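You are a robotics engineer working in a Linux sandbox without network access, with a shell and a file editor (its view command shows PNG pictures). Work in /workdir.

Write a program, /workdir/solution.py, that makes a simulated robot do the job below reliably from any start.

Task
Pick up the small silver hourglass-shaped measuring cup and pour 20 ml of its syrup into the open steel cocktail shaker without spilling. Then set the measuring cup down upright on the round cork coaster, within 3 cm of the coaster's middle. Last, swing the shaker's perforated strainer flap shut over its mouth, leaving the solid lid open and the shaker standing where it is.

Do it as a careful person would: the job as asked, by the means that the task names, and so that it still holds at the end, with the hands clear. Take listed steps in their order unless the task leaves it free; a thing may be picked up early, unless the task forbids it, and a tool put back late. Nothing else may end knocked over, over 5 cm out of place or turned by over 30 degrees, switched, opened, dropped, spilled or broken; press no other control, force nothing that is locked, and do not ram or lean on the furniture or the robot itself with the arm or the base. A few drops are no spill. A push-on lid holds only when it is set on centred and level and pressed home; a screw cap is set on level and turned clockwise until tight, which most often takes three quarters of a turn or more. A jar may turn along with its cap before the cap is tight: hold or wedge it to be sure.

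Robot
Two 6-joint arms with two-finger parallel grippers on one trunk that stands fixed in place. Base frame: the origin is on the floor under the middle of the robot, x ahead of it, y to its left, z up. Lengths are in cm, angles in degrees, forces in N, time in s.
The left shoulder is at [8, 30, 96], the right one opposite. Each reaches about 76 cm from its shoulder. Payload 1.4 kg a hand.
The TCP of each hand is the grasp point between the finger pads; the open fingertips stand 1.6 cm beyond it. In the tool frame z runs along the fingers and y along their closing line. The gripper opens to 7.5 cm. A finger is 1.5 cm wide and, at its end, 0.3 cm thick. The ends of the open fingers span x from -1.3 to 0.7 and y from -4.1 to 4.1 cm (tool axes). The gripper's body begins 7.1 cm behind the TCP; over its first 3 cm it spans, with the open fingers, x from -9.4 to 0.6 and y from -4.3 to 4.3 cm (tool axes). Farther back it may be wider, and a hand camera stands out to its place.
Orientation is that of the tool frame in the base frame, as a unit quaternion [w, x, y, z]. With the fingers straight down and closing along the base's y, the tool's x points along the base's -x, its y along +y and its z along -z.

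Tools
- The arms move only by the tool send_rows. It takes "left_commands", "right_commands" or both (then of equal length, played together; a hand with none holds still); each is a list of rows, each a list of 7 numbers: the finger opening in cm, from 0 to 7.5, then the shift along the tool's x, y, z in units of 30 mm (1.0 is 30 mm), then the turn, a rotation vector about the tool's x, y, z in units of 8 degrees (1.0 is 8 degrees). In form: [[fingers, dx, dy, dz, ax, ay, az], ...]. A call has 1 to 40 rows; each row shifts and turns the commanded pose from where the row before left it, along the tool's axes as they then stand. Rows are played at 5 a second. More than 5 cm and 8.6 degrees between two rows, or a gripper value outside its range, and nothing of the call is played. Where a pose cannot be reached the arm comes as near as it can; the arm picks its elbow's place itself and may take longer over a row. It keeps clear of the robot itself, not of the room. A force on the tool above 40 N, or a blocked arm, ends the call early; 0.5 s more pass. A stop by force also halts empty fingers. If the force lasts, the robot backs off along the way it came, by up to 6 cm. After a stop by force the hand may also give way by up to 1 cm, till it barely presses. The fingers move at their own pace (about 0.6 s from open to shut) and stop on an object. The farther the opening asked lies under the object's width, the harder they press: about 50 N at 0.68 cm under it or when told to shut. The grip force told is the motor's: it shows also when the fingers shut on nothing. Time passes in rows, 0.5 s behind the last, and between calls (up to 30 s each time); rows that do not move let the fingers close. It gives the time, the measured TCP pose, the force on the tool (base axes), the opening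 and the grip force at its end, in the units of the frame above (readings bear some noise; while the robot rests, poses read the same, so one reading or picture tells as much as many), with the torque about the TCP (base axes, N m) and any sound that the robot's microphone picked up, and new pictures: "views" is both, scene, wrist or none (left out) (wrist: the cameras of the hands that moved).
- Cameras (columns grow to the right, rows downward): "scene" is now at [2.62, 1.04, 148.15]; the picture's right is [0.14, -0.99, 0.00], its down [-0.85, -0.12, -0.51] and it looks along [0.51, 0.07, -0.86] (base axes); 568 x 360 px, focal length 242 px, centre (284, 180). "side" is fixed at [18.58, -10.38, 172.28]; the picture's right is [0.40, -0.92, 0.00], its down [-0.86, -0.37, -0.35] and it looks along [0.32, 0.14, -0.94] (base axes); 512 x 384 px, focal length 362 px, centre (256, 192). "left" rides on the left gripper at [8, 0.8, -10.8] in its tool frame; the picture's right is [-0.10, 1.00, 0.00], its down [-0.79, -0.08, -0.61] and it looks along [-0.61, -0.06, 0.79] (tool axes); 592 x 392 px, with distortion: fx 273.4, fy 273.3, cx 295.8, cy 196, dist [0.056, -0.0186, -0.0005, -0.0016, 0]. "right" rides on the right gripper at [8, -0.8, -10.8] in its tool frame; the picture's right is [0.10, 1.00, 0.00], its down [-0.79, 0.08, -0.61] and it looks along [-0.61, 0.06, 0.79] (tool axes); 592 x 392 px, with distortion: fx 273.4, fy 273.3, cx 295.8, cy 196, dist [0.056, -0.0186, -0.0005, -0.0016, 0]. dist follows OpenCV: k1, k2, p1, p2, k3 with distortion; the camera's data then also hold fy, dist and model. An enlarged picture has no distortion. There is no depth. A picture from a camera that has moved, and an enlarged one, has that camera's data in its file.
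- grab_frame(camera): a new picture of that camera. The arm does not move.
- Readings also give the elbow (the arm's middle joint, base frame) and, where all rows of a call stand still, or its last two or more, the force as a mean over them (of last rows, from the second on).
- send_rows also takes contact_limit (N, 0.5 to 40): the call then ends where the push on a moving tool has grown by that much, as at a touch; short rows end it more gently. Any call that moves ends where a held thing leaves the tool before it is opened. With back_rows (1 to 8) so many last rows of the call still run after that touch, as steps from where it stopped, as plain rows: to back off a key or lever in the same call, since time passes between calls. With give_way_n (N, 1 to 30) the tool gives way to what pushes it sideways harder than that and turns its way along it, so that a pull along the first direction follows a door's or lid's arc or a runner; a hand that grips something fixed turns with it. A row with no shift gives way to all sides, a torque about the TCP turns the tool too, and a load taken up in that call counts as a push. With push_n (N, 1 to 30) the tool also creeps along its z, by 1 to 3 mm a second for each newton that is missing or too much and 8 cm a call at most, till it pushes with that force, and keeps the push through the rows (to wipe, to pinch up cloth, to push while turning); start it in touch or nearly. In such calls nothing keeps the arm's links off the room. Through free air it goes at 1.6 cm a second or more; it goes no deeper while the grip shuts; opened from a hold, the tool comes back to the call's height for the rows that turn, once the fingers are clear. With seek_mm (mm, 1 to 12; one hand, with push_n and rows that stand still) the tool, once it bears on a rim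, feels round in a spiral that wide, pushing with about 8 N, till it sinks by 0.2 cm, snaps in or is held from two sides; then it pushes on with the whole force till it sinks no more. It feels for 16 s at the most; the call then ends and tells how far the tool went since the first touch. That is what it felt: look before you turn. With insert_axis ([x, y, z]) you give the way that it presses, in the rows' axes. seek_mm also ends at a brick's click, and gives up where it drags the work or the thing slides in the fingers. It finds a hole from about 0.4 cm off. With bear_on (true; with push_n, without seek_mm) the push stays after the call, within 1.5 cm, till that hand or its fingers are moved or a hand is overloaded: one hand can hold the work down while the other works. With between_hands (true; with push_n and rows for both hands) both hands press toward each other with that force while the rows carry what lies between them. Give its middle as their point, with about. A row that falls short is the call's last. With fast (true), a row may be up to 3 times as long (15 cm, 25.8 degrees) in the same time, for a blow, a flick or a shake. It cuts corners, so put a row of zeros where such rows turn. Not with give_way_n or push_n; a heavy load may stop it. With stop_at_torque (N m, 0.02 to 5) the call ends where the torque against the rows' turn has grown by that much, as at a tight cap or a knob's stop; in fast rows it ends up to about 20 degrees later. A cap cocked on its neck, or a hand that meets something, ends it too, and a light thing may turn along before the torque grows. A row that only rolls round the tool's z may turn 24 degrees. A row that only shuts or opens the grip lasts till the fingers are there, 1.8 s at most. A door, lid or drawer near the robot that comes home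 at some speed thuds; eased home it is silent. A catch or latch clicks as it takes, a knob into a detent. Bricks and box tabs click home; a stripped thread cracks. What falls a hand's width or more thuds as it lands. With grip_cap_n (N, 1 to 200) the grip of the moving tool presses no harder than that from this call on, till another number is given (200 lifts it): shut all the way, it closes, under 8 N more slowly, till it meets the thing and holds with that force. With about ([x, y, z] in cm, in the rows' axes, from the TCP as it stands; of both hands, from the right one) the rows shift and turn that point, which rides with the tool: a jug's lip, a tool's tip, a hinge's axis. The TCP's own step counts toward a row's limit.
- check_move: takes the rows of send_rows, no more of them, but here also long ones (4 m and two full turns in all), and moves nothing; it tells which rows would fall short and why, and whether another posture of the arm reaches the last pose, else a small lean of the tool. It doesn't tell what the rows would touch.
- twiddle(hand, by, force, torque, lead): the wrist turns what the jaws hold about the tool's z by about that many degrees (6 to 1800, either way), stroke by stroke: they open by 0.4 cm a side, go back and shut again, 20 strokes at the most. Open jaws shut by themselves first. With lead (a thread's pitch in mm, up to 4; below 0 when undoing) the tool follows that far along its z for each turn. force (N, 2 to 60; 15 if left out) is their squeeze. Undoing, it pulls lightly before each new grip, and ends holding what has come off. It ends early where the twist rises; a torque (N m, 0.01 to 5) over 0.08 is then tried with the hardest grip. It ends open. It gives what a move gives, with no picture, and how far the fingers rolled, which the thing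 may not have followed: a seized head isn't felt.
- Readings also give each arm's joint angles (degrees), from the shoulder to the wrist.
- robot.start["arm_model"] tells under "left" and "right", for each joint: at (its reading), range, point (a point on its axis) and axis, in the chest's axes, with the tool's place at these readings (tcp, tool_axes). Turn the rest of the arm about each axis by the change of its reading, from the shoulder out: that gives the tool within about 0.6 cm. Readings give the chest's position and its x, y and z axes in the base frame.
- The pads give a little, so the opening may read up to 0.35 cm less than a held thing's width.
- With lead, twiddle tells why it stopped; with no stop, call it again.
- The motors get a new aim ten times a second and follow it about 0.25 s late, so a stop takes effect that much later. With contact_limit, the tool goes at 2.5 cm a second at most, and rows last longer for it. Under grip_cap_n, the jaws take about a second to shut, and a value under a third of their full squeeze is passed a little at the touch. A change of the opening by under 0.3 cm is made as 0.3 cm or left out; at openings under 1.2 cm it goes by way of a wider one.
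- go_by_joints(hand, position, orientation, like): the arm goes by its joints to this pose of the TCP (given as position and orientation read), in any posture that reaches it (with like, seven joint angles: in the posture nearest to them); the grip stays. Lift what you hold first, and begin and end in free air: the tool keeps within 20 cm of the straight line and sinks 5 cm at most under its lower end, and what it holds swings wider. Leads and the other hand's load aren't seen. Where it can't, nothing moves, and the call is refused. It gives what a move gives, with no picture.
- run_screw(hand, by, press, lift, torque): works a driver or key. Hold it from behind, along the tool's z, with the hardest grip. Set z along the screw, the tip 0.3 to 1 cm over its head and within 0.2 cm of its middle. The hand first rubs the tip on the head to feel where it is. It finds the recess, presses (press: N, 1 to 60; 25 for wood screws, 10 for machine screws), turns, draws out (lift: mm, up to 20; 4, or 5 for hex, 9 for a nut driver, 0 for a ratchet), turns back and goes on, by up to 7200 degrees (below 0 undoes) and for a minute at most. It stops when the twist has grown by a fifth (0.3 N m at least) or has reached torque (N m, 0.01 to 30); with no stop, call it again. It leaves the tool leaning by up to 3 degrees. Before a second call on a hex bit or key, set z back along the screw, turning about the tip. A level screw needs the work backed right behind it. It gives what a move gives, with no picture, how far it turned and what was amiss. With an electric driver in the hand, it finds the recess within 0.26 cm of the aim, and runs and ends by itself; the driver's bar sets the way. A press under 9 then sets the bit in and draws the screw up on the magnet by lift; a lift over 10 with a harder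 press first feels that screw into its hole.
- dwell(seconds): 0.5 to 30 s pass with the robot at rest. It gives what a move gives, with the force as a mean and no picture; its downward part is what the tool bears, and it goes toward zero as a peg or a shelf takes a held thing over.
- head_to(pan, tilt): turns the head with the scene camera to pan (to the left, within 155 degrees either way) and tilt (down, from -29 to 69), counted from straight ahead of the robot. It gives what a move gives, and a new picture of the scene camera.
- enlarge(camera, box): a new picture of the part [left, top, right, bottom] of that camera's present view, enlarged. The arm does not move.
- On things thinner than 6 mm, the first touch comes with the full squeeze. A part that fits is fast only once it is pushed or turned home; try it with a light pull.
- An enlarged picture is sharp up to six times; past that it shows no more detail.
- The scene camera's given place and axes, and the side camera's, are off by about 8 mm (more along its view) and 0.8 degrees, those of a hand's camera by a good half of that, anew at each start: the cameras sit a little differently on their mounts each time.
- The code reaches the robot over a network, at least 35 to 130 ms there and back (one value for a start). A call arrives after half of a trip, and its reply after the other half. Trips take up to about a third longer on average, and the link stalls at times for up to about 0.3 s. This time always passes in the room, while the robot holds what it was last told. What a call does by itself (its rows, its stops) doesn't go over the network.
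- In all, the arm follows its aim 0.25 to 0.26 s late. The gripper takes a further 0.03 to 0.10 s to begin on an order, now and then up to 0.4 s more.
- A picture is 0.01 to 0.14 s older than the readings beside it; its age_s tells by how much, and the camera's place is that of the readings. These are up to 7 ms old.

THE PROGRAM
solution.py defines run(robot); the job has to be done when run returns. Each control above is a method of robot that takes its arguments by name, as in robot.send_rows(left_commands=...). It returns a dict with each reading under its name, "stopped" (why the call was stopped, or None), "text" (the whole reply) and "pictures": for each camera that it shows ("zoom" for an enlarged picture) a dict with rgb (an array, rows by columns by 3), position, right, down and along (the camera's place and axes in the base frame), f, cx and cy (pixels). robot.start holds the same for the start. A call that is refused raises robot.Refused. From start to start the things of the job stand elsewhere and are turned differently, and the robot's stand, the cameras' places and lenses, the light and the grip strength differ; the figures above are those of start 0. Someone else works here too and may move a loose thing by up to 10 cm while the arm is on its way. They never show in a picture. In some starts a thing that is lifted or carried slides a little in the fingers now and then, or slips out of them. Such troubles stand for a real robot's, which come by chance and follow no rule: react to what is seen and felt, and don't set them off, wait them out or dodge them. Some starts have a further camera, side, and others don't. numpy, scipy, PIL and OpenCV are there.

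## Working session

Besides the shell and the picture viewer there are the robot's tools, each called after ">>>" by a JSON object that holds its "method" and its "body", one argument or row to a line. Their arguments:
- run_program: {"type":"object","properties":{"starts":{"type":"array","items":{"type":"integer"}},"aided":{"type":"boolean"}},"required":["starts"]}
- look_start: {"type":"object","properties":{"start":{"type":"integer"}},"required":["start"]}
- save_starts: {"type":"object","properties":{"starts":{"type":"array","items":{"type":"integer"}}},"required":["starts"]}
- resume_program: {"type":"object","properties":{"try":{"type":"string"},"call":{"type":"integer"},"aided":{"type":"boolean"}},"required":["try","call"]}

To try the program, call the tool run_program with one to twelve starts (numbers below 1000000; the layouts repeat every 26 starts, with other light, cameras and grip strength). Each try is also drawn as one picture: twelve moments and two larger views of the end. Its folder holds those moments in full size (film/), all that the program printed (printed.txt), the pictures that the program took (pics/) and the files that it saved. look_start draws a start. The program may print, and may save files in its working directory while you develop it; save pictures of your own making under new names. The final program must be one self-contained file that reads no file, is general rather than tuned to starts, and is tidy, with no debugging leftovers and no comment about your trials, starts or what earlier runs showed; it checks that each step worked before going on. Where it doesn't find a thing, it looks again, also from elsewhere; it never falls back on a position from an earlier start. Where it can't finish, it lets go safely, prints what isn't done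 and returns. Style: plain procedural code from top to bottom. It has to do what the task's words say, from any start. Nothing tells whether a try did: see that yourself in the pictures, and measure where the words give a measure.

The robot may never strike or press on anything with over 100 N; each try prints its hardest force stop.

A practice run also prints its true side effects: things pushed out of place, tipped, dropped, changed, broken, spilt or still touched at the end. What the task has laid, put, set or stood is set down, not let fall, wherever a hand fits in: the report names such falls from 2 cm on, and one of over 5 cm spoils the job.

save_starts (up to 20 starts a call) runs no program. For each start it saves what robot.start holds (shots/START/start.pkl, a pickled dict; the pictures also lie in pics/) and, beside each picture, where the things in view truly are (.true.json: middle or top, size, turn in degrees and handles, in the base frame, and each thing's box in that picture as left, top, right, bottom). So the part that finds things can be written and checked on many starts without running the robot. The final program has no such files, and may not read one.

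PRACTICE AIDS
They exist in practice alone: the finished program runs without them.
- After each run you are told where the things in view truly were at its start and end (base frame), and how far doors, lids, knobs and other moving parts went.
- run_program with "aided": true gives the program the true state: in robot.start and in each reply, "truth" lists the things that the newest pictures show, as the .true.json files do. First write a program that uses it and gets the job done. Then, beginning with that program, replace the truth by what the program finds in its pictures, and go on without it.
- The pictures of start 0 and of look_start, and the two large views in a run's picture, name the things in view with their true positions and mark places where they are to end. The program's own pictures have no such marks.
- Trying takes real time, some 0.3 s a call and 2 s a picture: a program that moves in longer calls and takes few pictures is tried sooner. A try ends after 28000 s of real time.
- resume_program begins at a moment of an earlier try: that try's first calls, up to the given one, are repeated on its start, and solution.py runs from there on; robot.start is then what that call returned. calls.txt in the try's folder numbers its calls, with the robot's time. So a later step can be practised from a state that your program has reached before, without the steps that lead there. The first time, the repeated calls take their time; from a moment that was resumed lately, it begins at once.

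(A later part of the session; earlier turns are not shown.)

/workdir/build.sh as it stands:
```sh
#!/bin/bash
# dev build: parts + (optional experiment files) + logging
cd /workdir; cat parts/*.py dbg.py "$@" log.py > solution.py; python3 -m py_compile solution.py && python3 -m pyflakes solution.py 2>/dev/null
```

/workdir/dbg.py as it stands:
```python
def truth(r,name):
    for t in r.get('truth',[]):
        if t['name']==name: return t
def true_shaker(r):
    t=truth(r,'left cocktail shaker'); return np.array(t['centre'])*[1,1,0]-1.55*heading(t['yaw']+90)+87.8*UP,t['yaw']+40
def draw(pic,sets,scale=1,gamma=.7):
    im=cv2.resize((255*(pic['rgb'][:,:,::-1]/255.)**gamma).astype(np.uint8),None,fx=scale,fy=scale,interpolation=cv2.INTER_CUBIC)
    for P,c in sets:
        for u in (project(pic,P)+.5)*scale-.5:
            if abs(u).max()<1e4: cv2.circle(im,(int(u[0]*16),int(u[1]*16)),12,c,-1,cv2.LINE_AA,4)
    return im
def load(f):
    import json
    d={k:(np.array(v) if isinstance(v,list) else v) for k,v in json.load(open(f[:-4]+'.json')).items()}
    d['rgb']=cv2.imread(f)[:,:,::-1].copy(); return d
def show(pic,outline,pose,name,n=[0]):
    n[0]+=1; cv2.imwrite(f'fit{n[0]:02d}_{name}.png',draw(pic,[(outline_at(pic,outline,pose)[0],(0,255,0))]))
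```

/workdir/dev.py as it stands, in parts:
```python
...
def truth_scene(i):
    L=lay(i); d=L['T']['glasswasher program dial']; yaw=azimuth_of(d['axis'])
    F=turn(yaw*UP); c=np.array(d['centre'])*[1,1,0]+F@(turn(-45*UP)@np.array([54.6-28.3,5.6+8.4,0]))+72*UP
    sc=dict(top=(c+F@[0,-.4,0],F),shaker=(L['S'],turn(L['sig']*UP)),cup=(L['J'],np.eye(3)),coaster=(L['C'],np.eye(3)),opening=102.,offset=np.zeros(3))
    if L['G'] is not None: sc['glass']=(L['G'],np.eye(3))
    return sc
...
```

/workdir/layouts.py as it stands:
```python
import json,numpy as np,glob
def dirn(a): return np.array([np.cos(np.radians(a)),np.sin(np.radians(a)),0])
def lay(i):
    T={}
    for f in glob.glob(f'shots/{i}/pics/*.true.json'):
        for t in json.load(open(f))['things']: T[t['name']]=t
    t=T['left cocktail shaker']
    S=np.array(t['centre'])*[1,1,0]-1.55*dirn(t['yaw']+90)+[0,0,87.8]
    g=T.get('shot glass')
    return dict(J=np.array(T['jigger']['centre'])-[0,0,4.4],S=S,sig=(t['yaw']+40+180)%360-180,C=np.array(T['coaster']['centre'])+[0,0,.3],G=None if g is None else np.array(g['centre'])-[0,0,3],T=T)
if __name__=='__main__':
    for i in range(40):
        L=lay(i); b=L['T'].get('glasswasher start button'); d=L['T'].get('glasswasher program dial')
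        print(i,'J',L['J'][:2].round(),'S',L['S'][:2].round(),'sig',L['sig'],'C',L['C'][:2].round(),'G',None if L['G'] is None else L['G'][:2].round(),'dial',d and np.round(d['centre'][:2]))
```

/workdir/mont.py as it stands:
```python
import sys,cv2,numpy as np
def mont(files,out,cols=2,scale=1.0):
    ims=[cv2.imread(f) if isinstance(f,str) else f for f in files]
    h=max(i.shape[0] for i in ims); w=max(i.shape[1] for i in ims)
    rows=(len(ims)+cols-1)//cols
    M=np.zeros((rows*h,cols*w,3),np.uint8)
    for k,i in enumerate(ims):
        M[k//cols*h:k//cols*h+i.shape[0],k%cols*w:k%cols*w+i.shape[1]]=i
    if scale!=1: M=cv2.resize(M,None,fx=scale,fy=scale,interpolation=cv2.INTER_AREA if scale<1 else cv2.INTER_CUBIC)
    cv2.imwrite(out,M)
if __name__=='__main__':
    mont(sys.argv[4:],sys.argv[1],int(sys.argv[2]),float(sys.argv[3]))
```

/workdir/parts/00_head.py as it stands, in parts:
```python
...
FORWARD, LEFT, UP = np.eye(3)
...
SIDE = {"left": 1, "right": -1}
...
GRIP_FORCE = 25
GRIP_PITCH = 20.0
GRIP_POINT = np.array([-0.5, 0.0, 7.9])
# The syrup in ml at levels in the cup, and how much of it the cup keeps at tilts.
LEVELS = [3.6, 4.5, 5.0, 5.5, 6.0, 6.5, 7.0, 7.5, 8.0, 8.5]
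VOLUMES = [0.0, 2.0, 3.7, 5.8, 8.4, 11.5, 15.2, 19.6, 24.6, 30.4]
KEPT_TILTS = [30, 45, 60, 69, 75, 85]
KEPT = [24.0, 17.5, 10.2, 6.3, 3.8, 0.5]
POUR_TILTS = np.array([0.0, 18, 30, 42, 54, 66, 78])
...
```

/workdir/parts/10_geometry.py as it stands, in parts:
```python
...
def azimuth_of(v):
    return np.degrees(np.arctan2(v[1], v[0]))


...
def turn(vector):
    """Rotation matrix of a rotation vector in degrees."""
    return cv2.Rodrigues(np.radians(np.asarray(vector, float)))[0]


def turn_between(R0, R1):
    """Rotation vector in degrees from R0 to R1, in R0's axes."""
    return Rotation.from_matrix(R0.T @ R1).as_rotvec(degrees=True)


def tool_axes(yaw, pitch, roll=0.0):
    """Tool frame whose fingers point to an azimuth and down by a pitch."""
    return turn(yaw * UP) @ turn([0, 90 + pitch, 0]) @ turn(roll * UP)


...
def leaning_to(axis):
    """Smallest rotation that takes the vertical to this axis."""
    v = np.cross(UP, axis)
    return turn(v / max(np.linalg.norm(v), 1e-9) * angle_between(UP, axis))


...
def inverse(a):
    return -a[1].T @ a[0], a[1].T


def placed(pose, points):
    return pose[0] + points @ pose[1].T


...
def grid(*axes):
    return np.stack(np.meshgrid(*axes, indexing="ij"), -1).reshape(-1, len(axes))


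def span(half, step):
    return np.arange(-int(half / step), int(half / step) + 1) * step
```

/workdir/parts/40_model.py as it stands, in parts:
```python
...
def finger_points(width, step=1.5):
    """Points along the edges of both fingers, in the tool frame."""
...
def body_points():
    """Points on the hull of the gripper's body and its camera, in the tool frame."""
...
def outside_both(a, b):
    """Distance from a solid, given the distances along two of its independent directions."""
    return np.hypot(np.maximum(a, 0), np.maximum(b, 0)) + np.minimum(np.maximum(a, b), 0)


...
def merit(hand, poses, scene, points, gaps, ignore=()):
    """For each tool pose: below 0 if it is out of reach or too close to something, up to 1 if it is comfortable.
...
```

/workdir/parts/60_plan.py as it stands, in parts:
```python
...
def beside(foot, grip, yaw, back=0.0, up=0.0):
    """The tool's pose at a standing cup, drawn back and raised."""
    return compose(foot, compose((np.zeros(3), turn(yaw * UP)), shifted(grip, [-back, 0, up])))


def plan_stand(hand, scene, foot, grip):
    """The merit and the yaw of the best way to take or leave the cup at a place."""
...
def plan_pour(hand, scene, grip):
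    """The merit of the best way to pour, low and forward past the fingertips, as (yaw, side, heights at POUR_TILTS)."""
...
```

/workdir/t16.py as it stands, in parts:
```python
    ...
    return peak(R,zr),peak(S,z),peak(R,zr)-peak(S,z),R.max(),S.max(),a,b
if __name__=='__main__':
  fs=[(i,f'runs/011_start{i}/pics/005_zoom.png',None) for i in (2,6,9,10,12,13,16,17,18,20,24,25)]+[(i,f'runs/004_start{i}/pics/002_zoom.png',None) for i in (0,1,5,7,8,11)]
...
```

View /workdir/start0/pics/000_side.png

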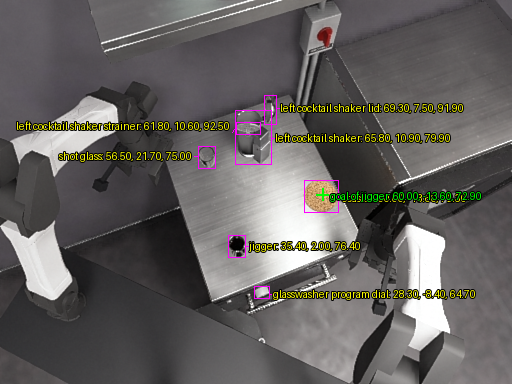

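View /workdir/start0/pics/000_scene.png

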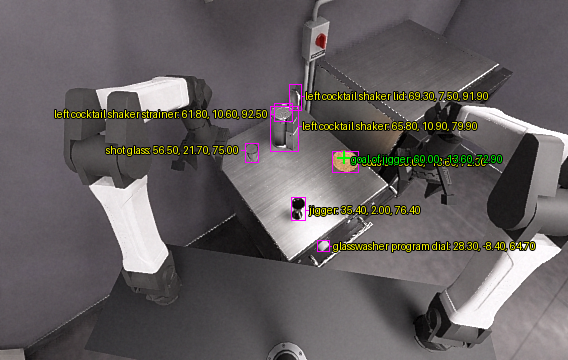

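```bash
cd /workdir && cat dev.py t25.py t24.py summ.py; python3 t25.py; ls runs; nproc
```

```text
import glob,json,time,pickle,sys
exec(''.join(open(f).read() for f in sorted(glob.glob('parts/*.py'))))
exec(open('dbg.py').read())
def LOG(*a): pass
from layouts import lay
from mont import mont
def truth_scene(i):
    L=lay(i); d=L['T']['glasswasher program dial']; yaw=azimuth_of(d['axis'])
    F=turn(yaw*UP); c=np.array(d['centre'])*[1,1,0]+F@(turn(-45*UP)@np.array([54.6-28.3,5.6+8.4,0]))+72*UP
    sc=dict(top=(c+F@[0,-.4,0],F),shaker=(L['S'],turn(L['sig']*UP)),cup=(L['J'],np.eye(3)),coaster=(L['C'],np.eye(3)),opening=102.,offset=np.zeros(3))
    if L['G'] is not None: sc['glass']=(L['G'],np.eye(3))
    return sc
np.set_printoptions(precision=2,suppress=True,linewidth=170)
from dev import *
for i in range(26):
    sc=truth_scene(i); T=inverse(sc['top'])
    print(i,'top',sc['top'][0][:2].round(),*['%s %s'%(k,placed(T,sc[k][0])[:2].round()) for k in ('cup','coaster','shaker','glass') if k in sc],'d',*[round(np.linalg.norm(sc['shaker'][0][:2]-[6,s])) for s in (30,-30)])
r=pickle.load(open('shots/0/start.pkl','rb'))
print([(j['range']) for j in r['arm_model']['left']['joints']] if 'joints' in r['arm_model']['left'] else r['arm_model']['left'])
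from dev import *
import dev
def plan_pour2(hand, scene, grip, width):
    facing = azimuth_of(scene["shaker"][0] - [6, 30 * SIDE[hand], 0])
    options = grid(facing + span(130, 10), span(150,15))
    heights = np.arange(3.0, 16.1, 2.0)
    tilts=np.array([0,18,30,45,60,75.])
    poses = [pouring(scene["shaker"], grip, *option, tilt, 0) for tilt in tilts for option in options]
    poses = [shifted(pose, height * UP) for height in heights for pose in poses]
    rating = merit(hand, poses, scene, hand_points(width, inverse(grip)), (1.0, 3.0), ("cup",))
    rating = rating.reshape(len(heights), len(tilts), len(options))
    r=rating.max(0)[1:].min(0); k=r.argmax()
    return r[k],options[k][0]-facing,options[k][1],heights[np.minimum(rating[:,:,k],r[k]).argmax(0)]
th=float(sys.argv[1])
grip=(np.array([0.2,0,{30:5.7,35:4.8,40:4.0,45:3.9,50:3.9}[int(th)]]),tool_axes(0,th,180))
for i in range(26):
    sc=truth_scene(i); out=[]
    for hand in SIDE:
        a=plan_stand(hand,sc,sc['cup'],grip); c=plan_stand(hand,sc,sc['coaster'],grip); p=plan_pour2(hand,sc,grip,2.8)
        out.append('%s pick %5.2f pour %5.2f (%4.0f %4.0f h%2.0f) coast %5.2f'%(hand[0],a[0],p[0],p[1],p[2],p[3][1:].max(),c[0]))
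    print(i,' | '.join(out),flush=True)
import re,sys,glob
for d in sorted(glob.glob('runs/%s_start*'%sys.argv[1]),key=lambda d:int(d.split('start')[1])):
    L=open(d+'/log.txt').read().split('\n'); print('==',d)
    W=[re.search(r' w ([-\d.]+)',l).group(1) for l in L if ' rows ' in l]
    print(' w:',*[w for w,p in zip(W,[0]+W) if w!=p and float(w)<7],'| grip x,z:',*['%.1f,%.1f'%tuple(map(float,l[l.index('[')+1:l.index(']')].split()[::2])) for l in L if ' grip ' in l])
    last=None
    for k,l in enumerate(L):
        if ' tilt ' in l: last=k
        if ' pour ' in l: pour=l
    if last: print(' ',re.sub(' +',' ',pour),'|',L[last],'true',([x for x in L[:last] if 'true cup' in x] or ['?'])[-1].split()[-1], '| levels',*[l.split()[2] for l in L if ' level ' in l])
0 top [55.  5.] cup [-16.  11.] coaster [-10. -17.] shaker [13. -3.] glass [13. 10.] d 63 74
1 top [55.  5.] cup [-8. 19.] coaster [-11.  -6.] shaker [ 10. -14.] glass [13. 11.] d 72 73
2 top [58.  2.] cup [-23.  13.] coaster [-9. 10.] shaker [ 2. -8.] glass [13. 20.] d 68 65
3 top [58.  9.] cup [-22.   9.] coaster [-17. -17.] shaker [-3. -2.] glass [ 6. 15.] d 57 62
4 top [55.  5.] cup [-8.  4.] coaster [-10. -11.] shaker [10. -5.] glass [13. 19.] d 63 71
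5 top [58.  9.] cup [-23.  12.] coaster [-17. -11.] shaker [-6. 14.] glass [ 6. 15.] d 41 59
6 top [58. 10.] cup [-12.  17.] coaster [-21. -14.] shaker [  6. -19.] glass [13.  4.] d 69 61
7 top [55.  5.] cup [-22.  12.] coaster [-16. -13.] shaker [-9.  4.] glass [ 9. 15.] d 49 51
8 top [58.  2.] cup [-14.  19.] coaster [-12.  -9.] shaker [11. -6.] glass [24. 15.] d 69 74
9 top [55.  5.] cup [-16.   2.] coaster [ -6. -17.] shaker [ 9. -3.] glass [13. 10.] d 61 69
10 top [55.  5.] cup [-5. 13.] coaster [-20.   6.] shaker [12.  4.] glass [13. 19.] d 56 72
11 top [58.  2.] cup [-9.  9.] coaster [ -1. -13.] shaker [12. -2.] glass [20. 15.] d 65 73
12 top [55.  5.] cup [-11.  10.] coaster [-17. -13.] shaker [4. 4.] glass [13. 18.] d 52 64
13 top [58.  9.] cup [-11.  14.] coaster [-19.   4.] shaker [  3. -13.] glass [ 8. 15.] d 70 71
14 top [55.  5.] cup [-14.   8.] coaster [-4. -4.] shaker [ 8. -3.] glass [20. 15.] d 61 69
15 top [62.  5.] cup [-10.  16.] coaster [ -6. -12.] shaker [7. 3.] glass [10. 15.] d 61 72
16 top [58.  9.] cup [-19.  12.] coaster [ 0. -8.] shaker [ 14. -10.] glass [16. 15.] d 71 81
17 top [58.  9.] cup [-0.  9.] coaster [-21.  -9.] shaker [-2. -2.] glass [20. 15.] d 58 64
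18 top [55.  5.] cup [-20.  18.] coaster [-14. -18.] shaker [-14.   0.] glass [ 5. 15.] d 52 47
19 top [58.  9.] cup [-12.  17.] coaster [-18. -18.] shaker [2. 5.] glass [13. 10.] d 53 67
20 top [55.  5.] cup [-2. 16.] coaster [-10.  -4.] shaker [15. -9.] glass [13.  7.] d 69 77
21 top [58.  2.] cup [-18.  19.] coaster [-21. -15.] shaker [-8.  9.] glass [ 9. 15.] d 49 52
22 top [55.  5.] cup [-9. 12.] coaster [-15. -14.] shaker [-7. -2.] glass [13. 18.] d 55 54
23 top [55.  5.] cup [-9.  3.] coaster [-13. -10.] shaker [ 14. -10.] glass [13.  4.] d 70 76
24 top [55. -9.] cup [-6. 15.] coaster [-3. -9.] shaker [14. -7.] glass [13.  7.] d 72 69
25 top [55.  5.] cup [10. 17.] coaster [ -3. -15.] shaker [9. 5.] glass [23. 15.] d 53 68
{'at': [-0.42, 26.68, 0.0, 93.17, 59.88, 90.05, -0.31], 'range': [[-148.0, 173.0], [-88.0, 118.0], [0.0, 0.0], [2.0, 175.0], [-88.0, 88.0], [2.0, 178.0], [-118.0, 118.0]], 'point': [[6.0, 30.0, -4.09], [8.0, 30.01, 0.0], [8.0, 30.01, 0.0], [19.85, 30.1, 23.59], [44.09, 30.28, 16.6], [48.07, 30.31, 9.22], [44.14, 30.28, 5.67]], 'axis': [[0.0, 0.0, -1.0], [-0.0074, 1.0, 0.0], [0.0, 0.0, 0.0], [-0.0074, 1.0, 0.0], [-0.0074, 1.0, 0.0], [1.0, 0.0074, 0.0047], [-0.0047, -0.0009, 1.0]], 'slides': [False, False, False, False, False, False, False], 'tcp': [39.8, 30.29, -7.45], 'tool_axes': [[-1.0, -0.002, -0.0047], [-0.002, 1.0, 0.0009], [0.0047, 0.0009, -1.0]]}
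003_start22
003_start3
004_start0
004_start1
004_start11
004_start5
004_start7
004_start8
005_start4
006_start4
007_start4
008_start3
009_start3
010_start0
011_start10
011_start12
011_start13
011_start16
011_start17
011_start18
011_start2
011_start20
011_start24
011_start25
011_start6
011_start9
012_start3
013_start3
014_start0
014_start1
014_start1003
014_start2
014_start29
014_start4
014_start5
014_start500007
014_start55
015_start1
016_start3
016_start4
017_start3
017_start4
018_start1
019_start1
020_start10
020_start11
020_start12
020_start13
020_start14
020_start15
020_start17
020_start18
020_start6
020_start7
020_start8
020_start9
021_start0
021_start1
021_start13
021_start2
021_start3
021_start4
2
```

```bash
cd /workdir && cat > t26.py <<'E'
from dev import *
import dev
_old=dev.outside_things
def outside_things(P,scene,ignore):
    g=_old(P,scene,tuple(ignore)+('top',))
    u, v, z = np.moveaxis(placed(inverse(scene["top"]), P), -1, 0)
    box=outside_both(outside_both(np.abs(u)-27,np.abs(v)-23),z)
    front=outside_both(outside_both(np.abs(u)-31,np.abs(v)-23),z+5)
    g=np.minimum(g,front)
    return g if 'top' in ignore else np.minimum(g,box)
dev.outside_things=outside_things
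def plan_low(hand,scene,foot,grip):
    yaws = span(130, 5)
    poses = [beside(foot, grip, yaw, *offset) for yaw in yaws for offset in ((0, 0), (4.5, 1.5), (9, 5), (0, 6))]
    r1 = merit(hand, poses, scene, finger_points(7.5), (1.2, 5.0), ("cup", "top"))
    r2 = merit(hand, poses, scene, body_points(), (1.2, 5.0), ("cup",))
    rating=np.minimum(r1,r2).reshape(len(yaws), -1).min(1)
    k=rating.argmax(); return rating[k],yaws[k]
if __name__=='__main__':
  th,h=float(sys.argv[1]),float(sys.argv[2])
  grip=(np.array([0,0,h]),tool_axes(0,th))
  for i in range(26):
    sc=truth_scene(i); out=[]
    for hand in SIDE:
        a=plan_low(hand,sc,sc['cup'],grip); c=plan_low(hand,sc,sc['coaster'],grip)
        spots=grid(span(22,4),span(19,3.8),[0.])
        best=(-9,)
        for s in spots:
            if s[0]>-14 and s[1]<10: continue
            p=placed(sc['top'],s)
            if outside_things(p+3*UP,{k:v for k,v in sc.items() if k!='cup'},('top',))<5 or np.linalg.norm(p-sc['coaster'][0])<7.5: continue
            r=plan_low(hand,sc,(p,np.eye(3)),grip)
            if r[0]>best[0]: best=(r[0],r[1],s[:2])
        p=plan_pour(hand,sc,grip)
        out.append('%s pick %5.2f coast %5.2f spot %5.2f %4.0f %-12s pour %5.2f'%(hand[0],a[0],c[0],best[0],best[1],best[2].round(),p[0]))
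    print(i,' | '.join(out),flush=True)
E
time python3 t26.py 20 2.5
```

```text
0 l pick -0.46 coast -1.13 spot  1.00  -40 [12. 19.]    pour  0.69 | r pick -0.28 coast -0.75 spot  0.54   45 [-20. -19.]  pour -0.50
1 l pick  0.69 coast -1.13 spot  0.88  -55 [ 4. 19.]    pour  0.42 | r pick -1.29 coast -0.94 spot  0.54   45 [-20. -19.]  pour  0.16
2 l pick -0.25 coast -0.39 spot  0.86  -65 [-4. 19.]    pour  0.81 | r pick  0.28 coast -0.49 spot  0.54   45 [-20. -19.]  pour  0.71
3 l pick -0.65 coast -0.82 spot  0.76  -30 [16. 19.]    pour  0.88 | r pick  0.41 coast  0.18 spot  0.54   45 [-20.  -8.]  pour  0.71
4 l pick -1.29 coast -1.13 spot  0.79  -60 [ 0. 19.]    pour  0.90 | r pick -1.29 coast -1.13 spot  0.54   45 [-20. -19.]  pour  0.37
5 l pick -0.44 coast -0.03 spot  0.79  -30 [16. 19.]    pour  0.85 | r pick  0.36 coast  0.19 spot  0.54   45 [-20. -19.]  pour  0.74
6 l pick  0.67 coast -0.58 spot  0.83  -50 [-4. 19.]    pour  0.66 | r pick -0.88 coast -0.72 spot -0.32  -25 [-16.  -8.]  pour  0.80
7 l pick -0.49 coast -0.49 spot  0.77  -65 [-4. 19.]    pour  0.77 | r pick  0.06 coast  0.18 spot  0.40   55 [-20.  -4.]  pour  0.80
8 l pick  0.83 coast -1.13 spot  1.00  -50 [ 4. 19.]    pour  0.68 | r pick -0.65 coast -0.49 spot  0.54   45 [-20. -19.]  pour  0.04
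9 l pick -0.17 coast -1.13 spot  1.00  -45 [12. 19.]    pour  0.91 | r pick  0.03 coast -0.80 spot  0.54   45 [-20. -19.]  pour  0.18
10 l pick  0.27 coast -1.01 spot  0.77  -65 [-4. 19.]    pour  0.80 | r pick -0.37 coast  0.21 spot  0.54   45 [-20. -19.]  pour  0.20
11 l pick -0.65 coast -1.13 spot  1.00  -50 [ 4. 19.]    pour  0.17 | r pick -0.71 coast -1.13 spot  0.54   45 [-20. -19.]  pour  0.08
12 l pick -0.53 coast -0.44 spot  0.81  -60 [ 0. 19.]    pour  0.76 | r pick -0.65 coast  0.18 spot  0.40   55 [-20.  -4.]  pour  0.52
13 l pick  0.40 coast -0.17 spot  0.83  -55 [-4. 15.]    pour  0.17 | r pick -0.61 coast  0.29 spot  0.54   45 [-20. -19.]  pour  0.76
14 l pick -0.65 coast -1.13 spot  1.00  -45 [ 8. 19.]    pour  0.88 | r pick -0.51 coast -1.13 spot  0.54   45 [-20. -19.]  pour  0.88
15 l pick  0.83 coast -1.13 spot  0.94  -55 [-4. 19.]    pour  0.91 | r pick -0.00 coast -1.13 spot  0.54   45 [-20. -19.]  pour  0.60
16 l pick -0.25 coast -1.13 spot  1.00  -45 [ 4. 19.]    pour  0.45 | r pick  0.03 coast -1.13 spot  0.54   45 [-20. -19.]  pour -13.53
17 l pick -0.50 coast  0.23 spot  1.00  -45 [ 4. 19.]    pour  0.83 | r pick -1.02 coast  0.77 spot  0.54   45 [-20. -19.]  pour  0.81
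18 l pick  0.27 coast -1.13 spot  1.00  -40 [16. 19.]    pour  0.91 | r pick -0.00 coast -0.30 spot  0.54   45 [-20. -11.]  pour  0.91
19 l pick  0.82 coast -0.81 spot  1.00  -45 [ 4. 19.]    pour  0.17 | r pick -0.68 coast  0.21 spot  0.54   45 [-20.  -8.]  pour  0.83
20 l pick  0.83 coast -1.13 spot  1.00  -45 [ 8. 19.]    pour  0.47 | r pick -0.48 coast -1.13 spot  0.54   45 [-20. -19.]  pour -14.54
21 l pick  0.66 coast -0.95 spot  0.69  -90 [-20.  19.]  pour  0.91 | r pick -0.10 coast  0.73 spot  0.48   50 [-20.  -4.]  pour  0.91
22 l pick -0.15 coast -0.69 spot  0.81  -60 [ 0. 19.]    pour  0.91 | r pick -0.87 coast  0.04 spot  0.48   50 [-20.  -8.]  pour  0.81
23 l pick -1.29 coast -0.87 spot  1.00  -45 [ 8. 19.]    pour  0.78 | r pick -1.29 coast -0.49 spot  0.54   45 [-20. -19.]  pour -13.63
24 l pick  0.57 coast -1.13 spot  1.00  -50 [12. 19.]    pour  0.29 | r pick -0.37 coast -1.13 spot  0.83  -10 [12. 19.]    pour  0.88
25 l pick  0.88 coast -1.13 spot  1.00  -45 [ 8. 19.]    pour  0.91 | r pick -0.50 coast -0.78 spot  0.54   45 [-20. -19.]  pour  0.40
real	0m57.565s
user	0m54.103s
sys	0m3.239s
```

```bash
cd /workdir && cp -r parts parts_v1 && python3 - <<'E'
import re
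p='parts/00_head.py'; s=open(p).read()
s=s.replace('GRIP_PITCH = 20.0','GRIP_PITCH = 30.0').replace('GRIP_POINT = np.array([-0.5, 0.0, 7.9])','GRIP_POINT = np.array([0.6, 0.0, 5.4])')
s=s.replace('KEPT_TILTS = [30, 45, 60, 69, 75, 85]\nKEPT = [24.0, 17.5, 10.2, 6.3, 3.8, 0.5]','KEPT_TILTS = [26, 45, 60, 69, 76]\nKEPT = [25.0, 16.8, 9.7, 5.0, 1.2]')
s=s.replace('LEVELS = [3.6, 4.5, 5.0, 5.5, 6.0, 6.5, 7.0, 7.5, 8.0, 8.5]\nVOLUMES = [0.0, 2.0, 3.7, 5.8, 8.4, 11.5, 15.2, 19.6, 24.6, 30.4]','LEVELS = [3.7, 4.5, 5.0, 5.5, 6.0, 6.5, 7.0, 7.5, 8.0, 8.5]\nVOLUMES = [0.0, 2.3, 4.2, 6.6, 9.5, 12.9, 16.8, 21.4, 26.6, 32.5]')
open(p,'w').write(s)
E
cat > t27.py <<'E'
from dev import *
for i in range(26):
    sc=truth_scene(i); out=[]
    for grip in [(np.array([-.5,0,7.9]),tool_axes(0,20)),(np.array([.6,0,5.4]),tool_axes(0,30))]:
      for hand in SIDE:
        out.append('%s %5.2f %5.2f %5.2f'%(hand[0],plan_stand(hand,sc,sc['cup'],grip)[0],plan_pour(hand,sc,grip)[0],plan_stand(hand,sc,sc['coaster'],grip)[0]))
    print(i,' | '.join(out),flush=True)
E
python3 t27.py; ./build.sh
```

```text
0 l  0.95  0.88  1.00 | r  1.00 -0.17  1.00 | l  1.00  0.83  0.90 | r  1.00 -6.73  1.00
1 l  0.67  0.06  1.00 | r  1.00  0.18  1.00 | l  1.00 -1.40  1.00 | r  1.00 -6.61  1.00
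2 l  1.00  0.82  1.00 | r  0.76  0.56  1.00 | l  1.00  0.68  1.00 | r  1.00  0.50  1.00
3 l  1.00  0.85  1.00 | r  1.00  0.48  1.00 | l  1.00  0.69  0.72 | r  1.00  0.83  1.00
4 l  1.00  0.88  1.00 | r  1.00  0.59  1.00 | l  1.00  0.88  1.00 | r  1.00 -0.40  1.00
5 l  0.48  0.91  1.00 | r  1.00  0.76  1.00 | l  0.63  0.90  1.00 | r  1.00  0.80  1.00
6 l  0.99  0.37  1.00 | r  1.00  0.53 -0.37 | l  1.00 -0.01  1.00 | r  0.93  0.79 -0.21
7 l  0.93  0.91  1.00 | r  0.84  0.46  1.00 | l  1.00  0.91  1.00 | r  1.00  0.51  1.00
8 l  0.88  0.67  1.00 | r  1.00  0.06  1.00 | l  1.00  0.01  1.00 | r  1.00 -6.63  1.00
9 l  1.00  0.91  1.00 | r  1.00  0.67  1.00 | l  1.00  0.83  0.64 | r  1.00  0.01  1.00
10 l  0.98  0.91  1.00 | r  1.00  0.31  1.00 | l  1.00  0.83  1.00 | r  1.00 -5.58  1.00
11 l  1.00  0.53  1.00 | r  1.00  0.04  1.00 | l  1.00  0.46 -5.34 | r  1.00 -6.21  1.00
12 l  1.00  0.51  1.00 | r  1.00  0.88  1.00 | l  1.00  0.86  1.00 | r  1.00  0.57  1.00
13 l  0.92  0.51  1.00 | r  1.00  0.80  1.00 | l  1.00 -0.18  1.00 | r  1.00 -0.27  1.00
14 l  1.00  0.68  1.00 | r  1.00  0.88  1.00 | l  1.00  0.74  0.89 | r  1.00  0.37  1.00
15 l  1.00  0.73  1.00 | r  1.00  0.42  1.00 | l  1.00  0.83 -0.06 | r  1.00 -5.55  1.00
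16 l  1.00  0.44  1.00 | r  1.00 -13.52  1.00 | l  1.00 -0.90  1.00 | r  1.00 -14.39  1.00
17 l  1.00  0.80  1.00 | r  0.84  0.81  1.00 | l  1.00  0.81  1.00 | r  0.72  0.81  1.00
18 l  0.67  0.86 -0.06 | r  0.86  0.91  1.00 | l  1.00  0.81 -0.98 | r  1.00  0.91  1.00
19 l  0.79  0.45  1.00 | r  1.00  0.88  1.00 | l  1.00  0.49  0.65 | r  1.00  0.38  1.00
20 l  0.89  0.56  1.00 | r  1.00 -6.91  1.00 | l  1.00  0.13  1.00 | r  1.00 -12.73  1.00
21 l  0.60  0.91  1.00 | r  1.00  0.91  1.00 | l  0.63  0.84 -0.21 | r  1.00  0.81  1.00
22 l  1.00  0.84  0.93 | r  0.62  0.87  1.00 | l  1.00  0.81  0.72 | r  0.53  0.81  1.00
23 l  1.00  0.53  1.00 | r  1.00 -5.91  1.00 | l  1.00 -0.01  1.00 | r  1.00 -12.46  1.00
24 l  1.00  0.18  1.00 | r  1.00  0.65  1.00 | l  1.00 -5.63  0.06 | r  1.00  0.19  1.00
25 l  1.00  0.91  1.00 | r  0.86  0.54  1.00 | l  1.00  0.86  1.00 | r  0.68  0.27  1.00
```

```bash
cd /workdir
cat > t28.py <<'E'
from dev import *
import gzip
for d in sorted(glob.glob('runs/020_start*')):
    out=[]
    for f in sorted(glob.glob(d+'/sight*.pkl.gz')):
        pic,pose,prior,tr,t=pickle.load(gzip.open(f))
        R=prior[3][1]; w=turn_between(np.eye(3),leaning_to(pose[1][:,2]))
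        yaw=azimuth_of(R[:,2]); w=w@turn(yaw*UP)
        out.append('%s(%4.1f %4.1f)'%('c' if pose[0][2]<80 else 'S',w[0],w[1]))
    print(d[9:],*out)
E
python3 t28.py; grep -h "sight" runs/020_start1[0-4]/log.txt | cut -c1-90 | head -50
```

```text
start10 c(-1.3 -1.2) c(-0.8 -0.7) c(-0.7 -1.0) S(-1.5 -0.3) S(-1.4  0.1) S(-0.7  1.5) S( 0.3  2.2) S( 0.7  2.3)
start11 c( 1.8 -1.0) c( 2.0 -0.8) c( 1.6 -1.0) S(-2.0 -1.8) S(-1.0 -1.2) S(-0.7 -1.7) S( 0.1 -2.3) S(-0.2 -2.4)
start12 c( 0.5  0.7) c( 1.0  0.8) c( 1.1  0.5) S(-0.3  0.2) S(-0.6  1.0) S(-0.6  0.5) S(-0.2  0.6) S( 0.6  0.9)
start13 c( 5.1 -0.4) c( 6.0 -0.6) c( 6.0 -0.6)
start14 c( 0.2  0.4) c(-0.3  0.3) c(-0.5  0.4) S(-1.7 -2.3) S(-2.6 -1.9) S(-1.4 -4.0) S(-0.5 -3.7) S(-1.1 -3.4)
start15 c(-0.5  1.0) c(-0.9  0.6) c(-1.1 -0.1) S(-4.1 -1.3) S(-0.1 -0.3) S(-1.8 -1.6) S(-1.1 -2.8) S(-0.9 -2.5)
start17 c( 5.6 -1.4) c( 5.6 -1.3) c( 5.6 -1.5) S( 5.9 -1.0) S( 2.5 -0.9) S( 4.1 -2.0) S( 3.1 -3.9) S( 1.7 -4.6)
start18 c(-4.3  1.4) c(-4.4  1.2) c(-4.4  1.3) S(-3.7 -0.7) S(-4.2 -1.0) S(-4.0 -1.3) S(-4.2 -0.0) S(-3.4  0.9)
start6 c( 3.2  1.2) c( 3.0  1.2) c( 3.1  1.0) S( 1.0 -2.3) S( 0.1 -0.8) S( 1.5 -1.7) S( 1.6 -1.9) S( 1.7 -2.0)
start7 c(-0.0  1.0) c(-0.1  1.1) c(-0.1  1.2) S( 1.0 -0.9) S( 0.8 -0.0) S( 0.7  0.2) S( 0.5  0.6) S( 0.4  0.6)
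start8 c(-0.8  0.0) c(-1.3 -0.7) c(-1.5 -0.8) S(-3.8 -2.7) S(-0.2 -0.9) S(-0.3 -1.2) S( 0.7 -2.5) S( 0.8 -3.2)
start9 c( 0.5 -0.2) c( 0.8  0.4) c( 0.9  0.3) S( 0.7 -0.8)
16 sight cup [-0.21 -0.31 -0.23] 0.69 lean [0.65 1.65] #4
25 sight cup [-0.07  0.51 -0.24] 0.65 lean [0.43 1.  ] #5
28 sight cup [ 0.13 -0.07  0.  ] 0.64 lean [0.27 1.19] #6
40 sight shaker [-0.41  0.51 -0.01] 0.65 lean [1.24 0.86] #10
54 sight shaker [ 0.18 -0.82  0.05] 0.64 lean [1.14 0.81] #13
62 sight shaker [-0.17  0.43  0.17] 0.67 lean [ 1.65 -0.27] #15
72 sight shaker [ 0.12  0.2  -0.11] 0.75 lean [ 2.13 -0.53] #17
76 sight shaker [0.   0.   0.02] 0.74 lean [ 2.27 -0.62] #19
16 sight cup [ 0.04 -0.79  0.7 ] 0.80 lean [-1.98  0.27] #4
24 sight cup [-0.08 -0.25  0.11] 0.76 lean [-2.12  0.01] #5
26 sight cup [-0.21 -0.11  0.03] 0.81 lean [-1.89  0.31] #6
41 sight shaker [-1.47  0.53  0.04] 0.62 lean [-2.12  1.69] #10
52 sight shaker [ 0.56 -0.2   0.31] 0.32 lean [-1.2  1. ] #13
59 sight shaker [ 0.58  0.56 -0.02] 0.41 lean [-1.6   0.89] #15
66 sight shaker [ 0.04 -0.06 -0.06] 0.51 lean [-2.29  0.5 ] #17
71 sight shaker [-0.11 -0.11  0.12] 0.57 lean [-2.25  0.82] #19
17 sight cup [-0.24 -0.05 -0.67] 0.72 lean [0.65 0.58] #4
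27 sight cup [-0.01  0.07  0.21] 0.74 lean [1.15 0.64] #5
31 sight cup [-0.01  0.01  0.17] 0.79 lean [1.13 0.29] #6
48 sight shaker [-0.01 -0.6   0.24] 0.68 lean [0.02 0.34] #10
58 sight shaker [ 0.   -0.56  0.06] 0.61 lean [0.9  0.67] #13
66 sight shaker [ 0.14  0.09 -0.03] 0.67 lean [0.29 0.73] #15
73 sight shaker [-0.03  0.03 -0.06] 0.65 lean [0.42 0.46] #17
77 sight shaker [-0.08  0.15  0.02] 0.69 lean [ 1.06 -0.05] #19
16 sight cup [-0.43  0.84 -0.47] 0.60 lean [ 5.05 -0.9 ] #4
26 sight cup [ 0.15 -0.75  0.25] 0.71 lean [ 5.99 -0.85] #5
29 sight cup [-0.01  0.04  0.13] 0.78 lean [ 5.96 -0.8 ] #6
17 sight cup [-1.96 -0.23  1.77] 0.70 lean [-0.11 -0.45] #4
26 sight cup [-0.2  -0.13 -0.04] 0.76 lean [ 0.34 -0.29] #5
29 sight cup [-0.09 -0.03 -0.07] 0.74 lean [ 0.54 -0.27] #6
42 sight shaker [-0.29  0.73  0.56] 0.66 lean [0.15 2.88] #10
51 sight shaker [ 1.17 -0.89 -0.29] 0.63 lean [-0.37  3.22] #13
58 sight shaker [-0.01  0.23 -0.22] 0.68 lean [-1.9   3.77] #15
66 sight shaker [-0.09  0.33 -0.14] 0.74 lean [-1.56  3.44] #17
73 sight shaker [-0.05  0.2   0.09] 0.77 lean [-0.47  3.57] #19
```

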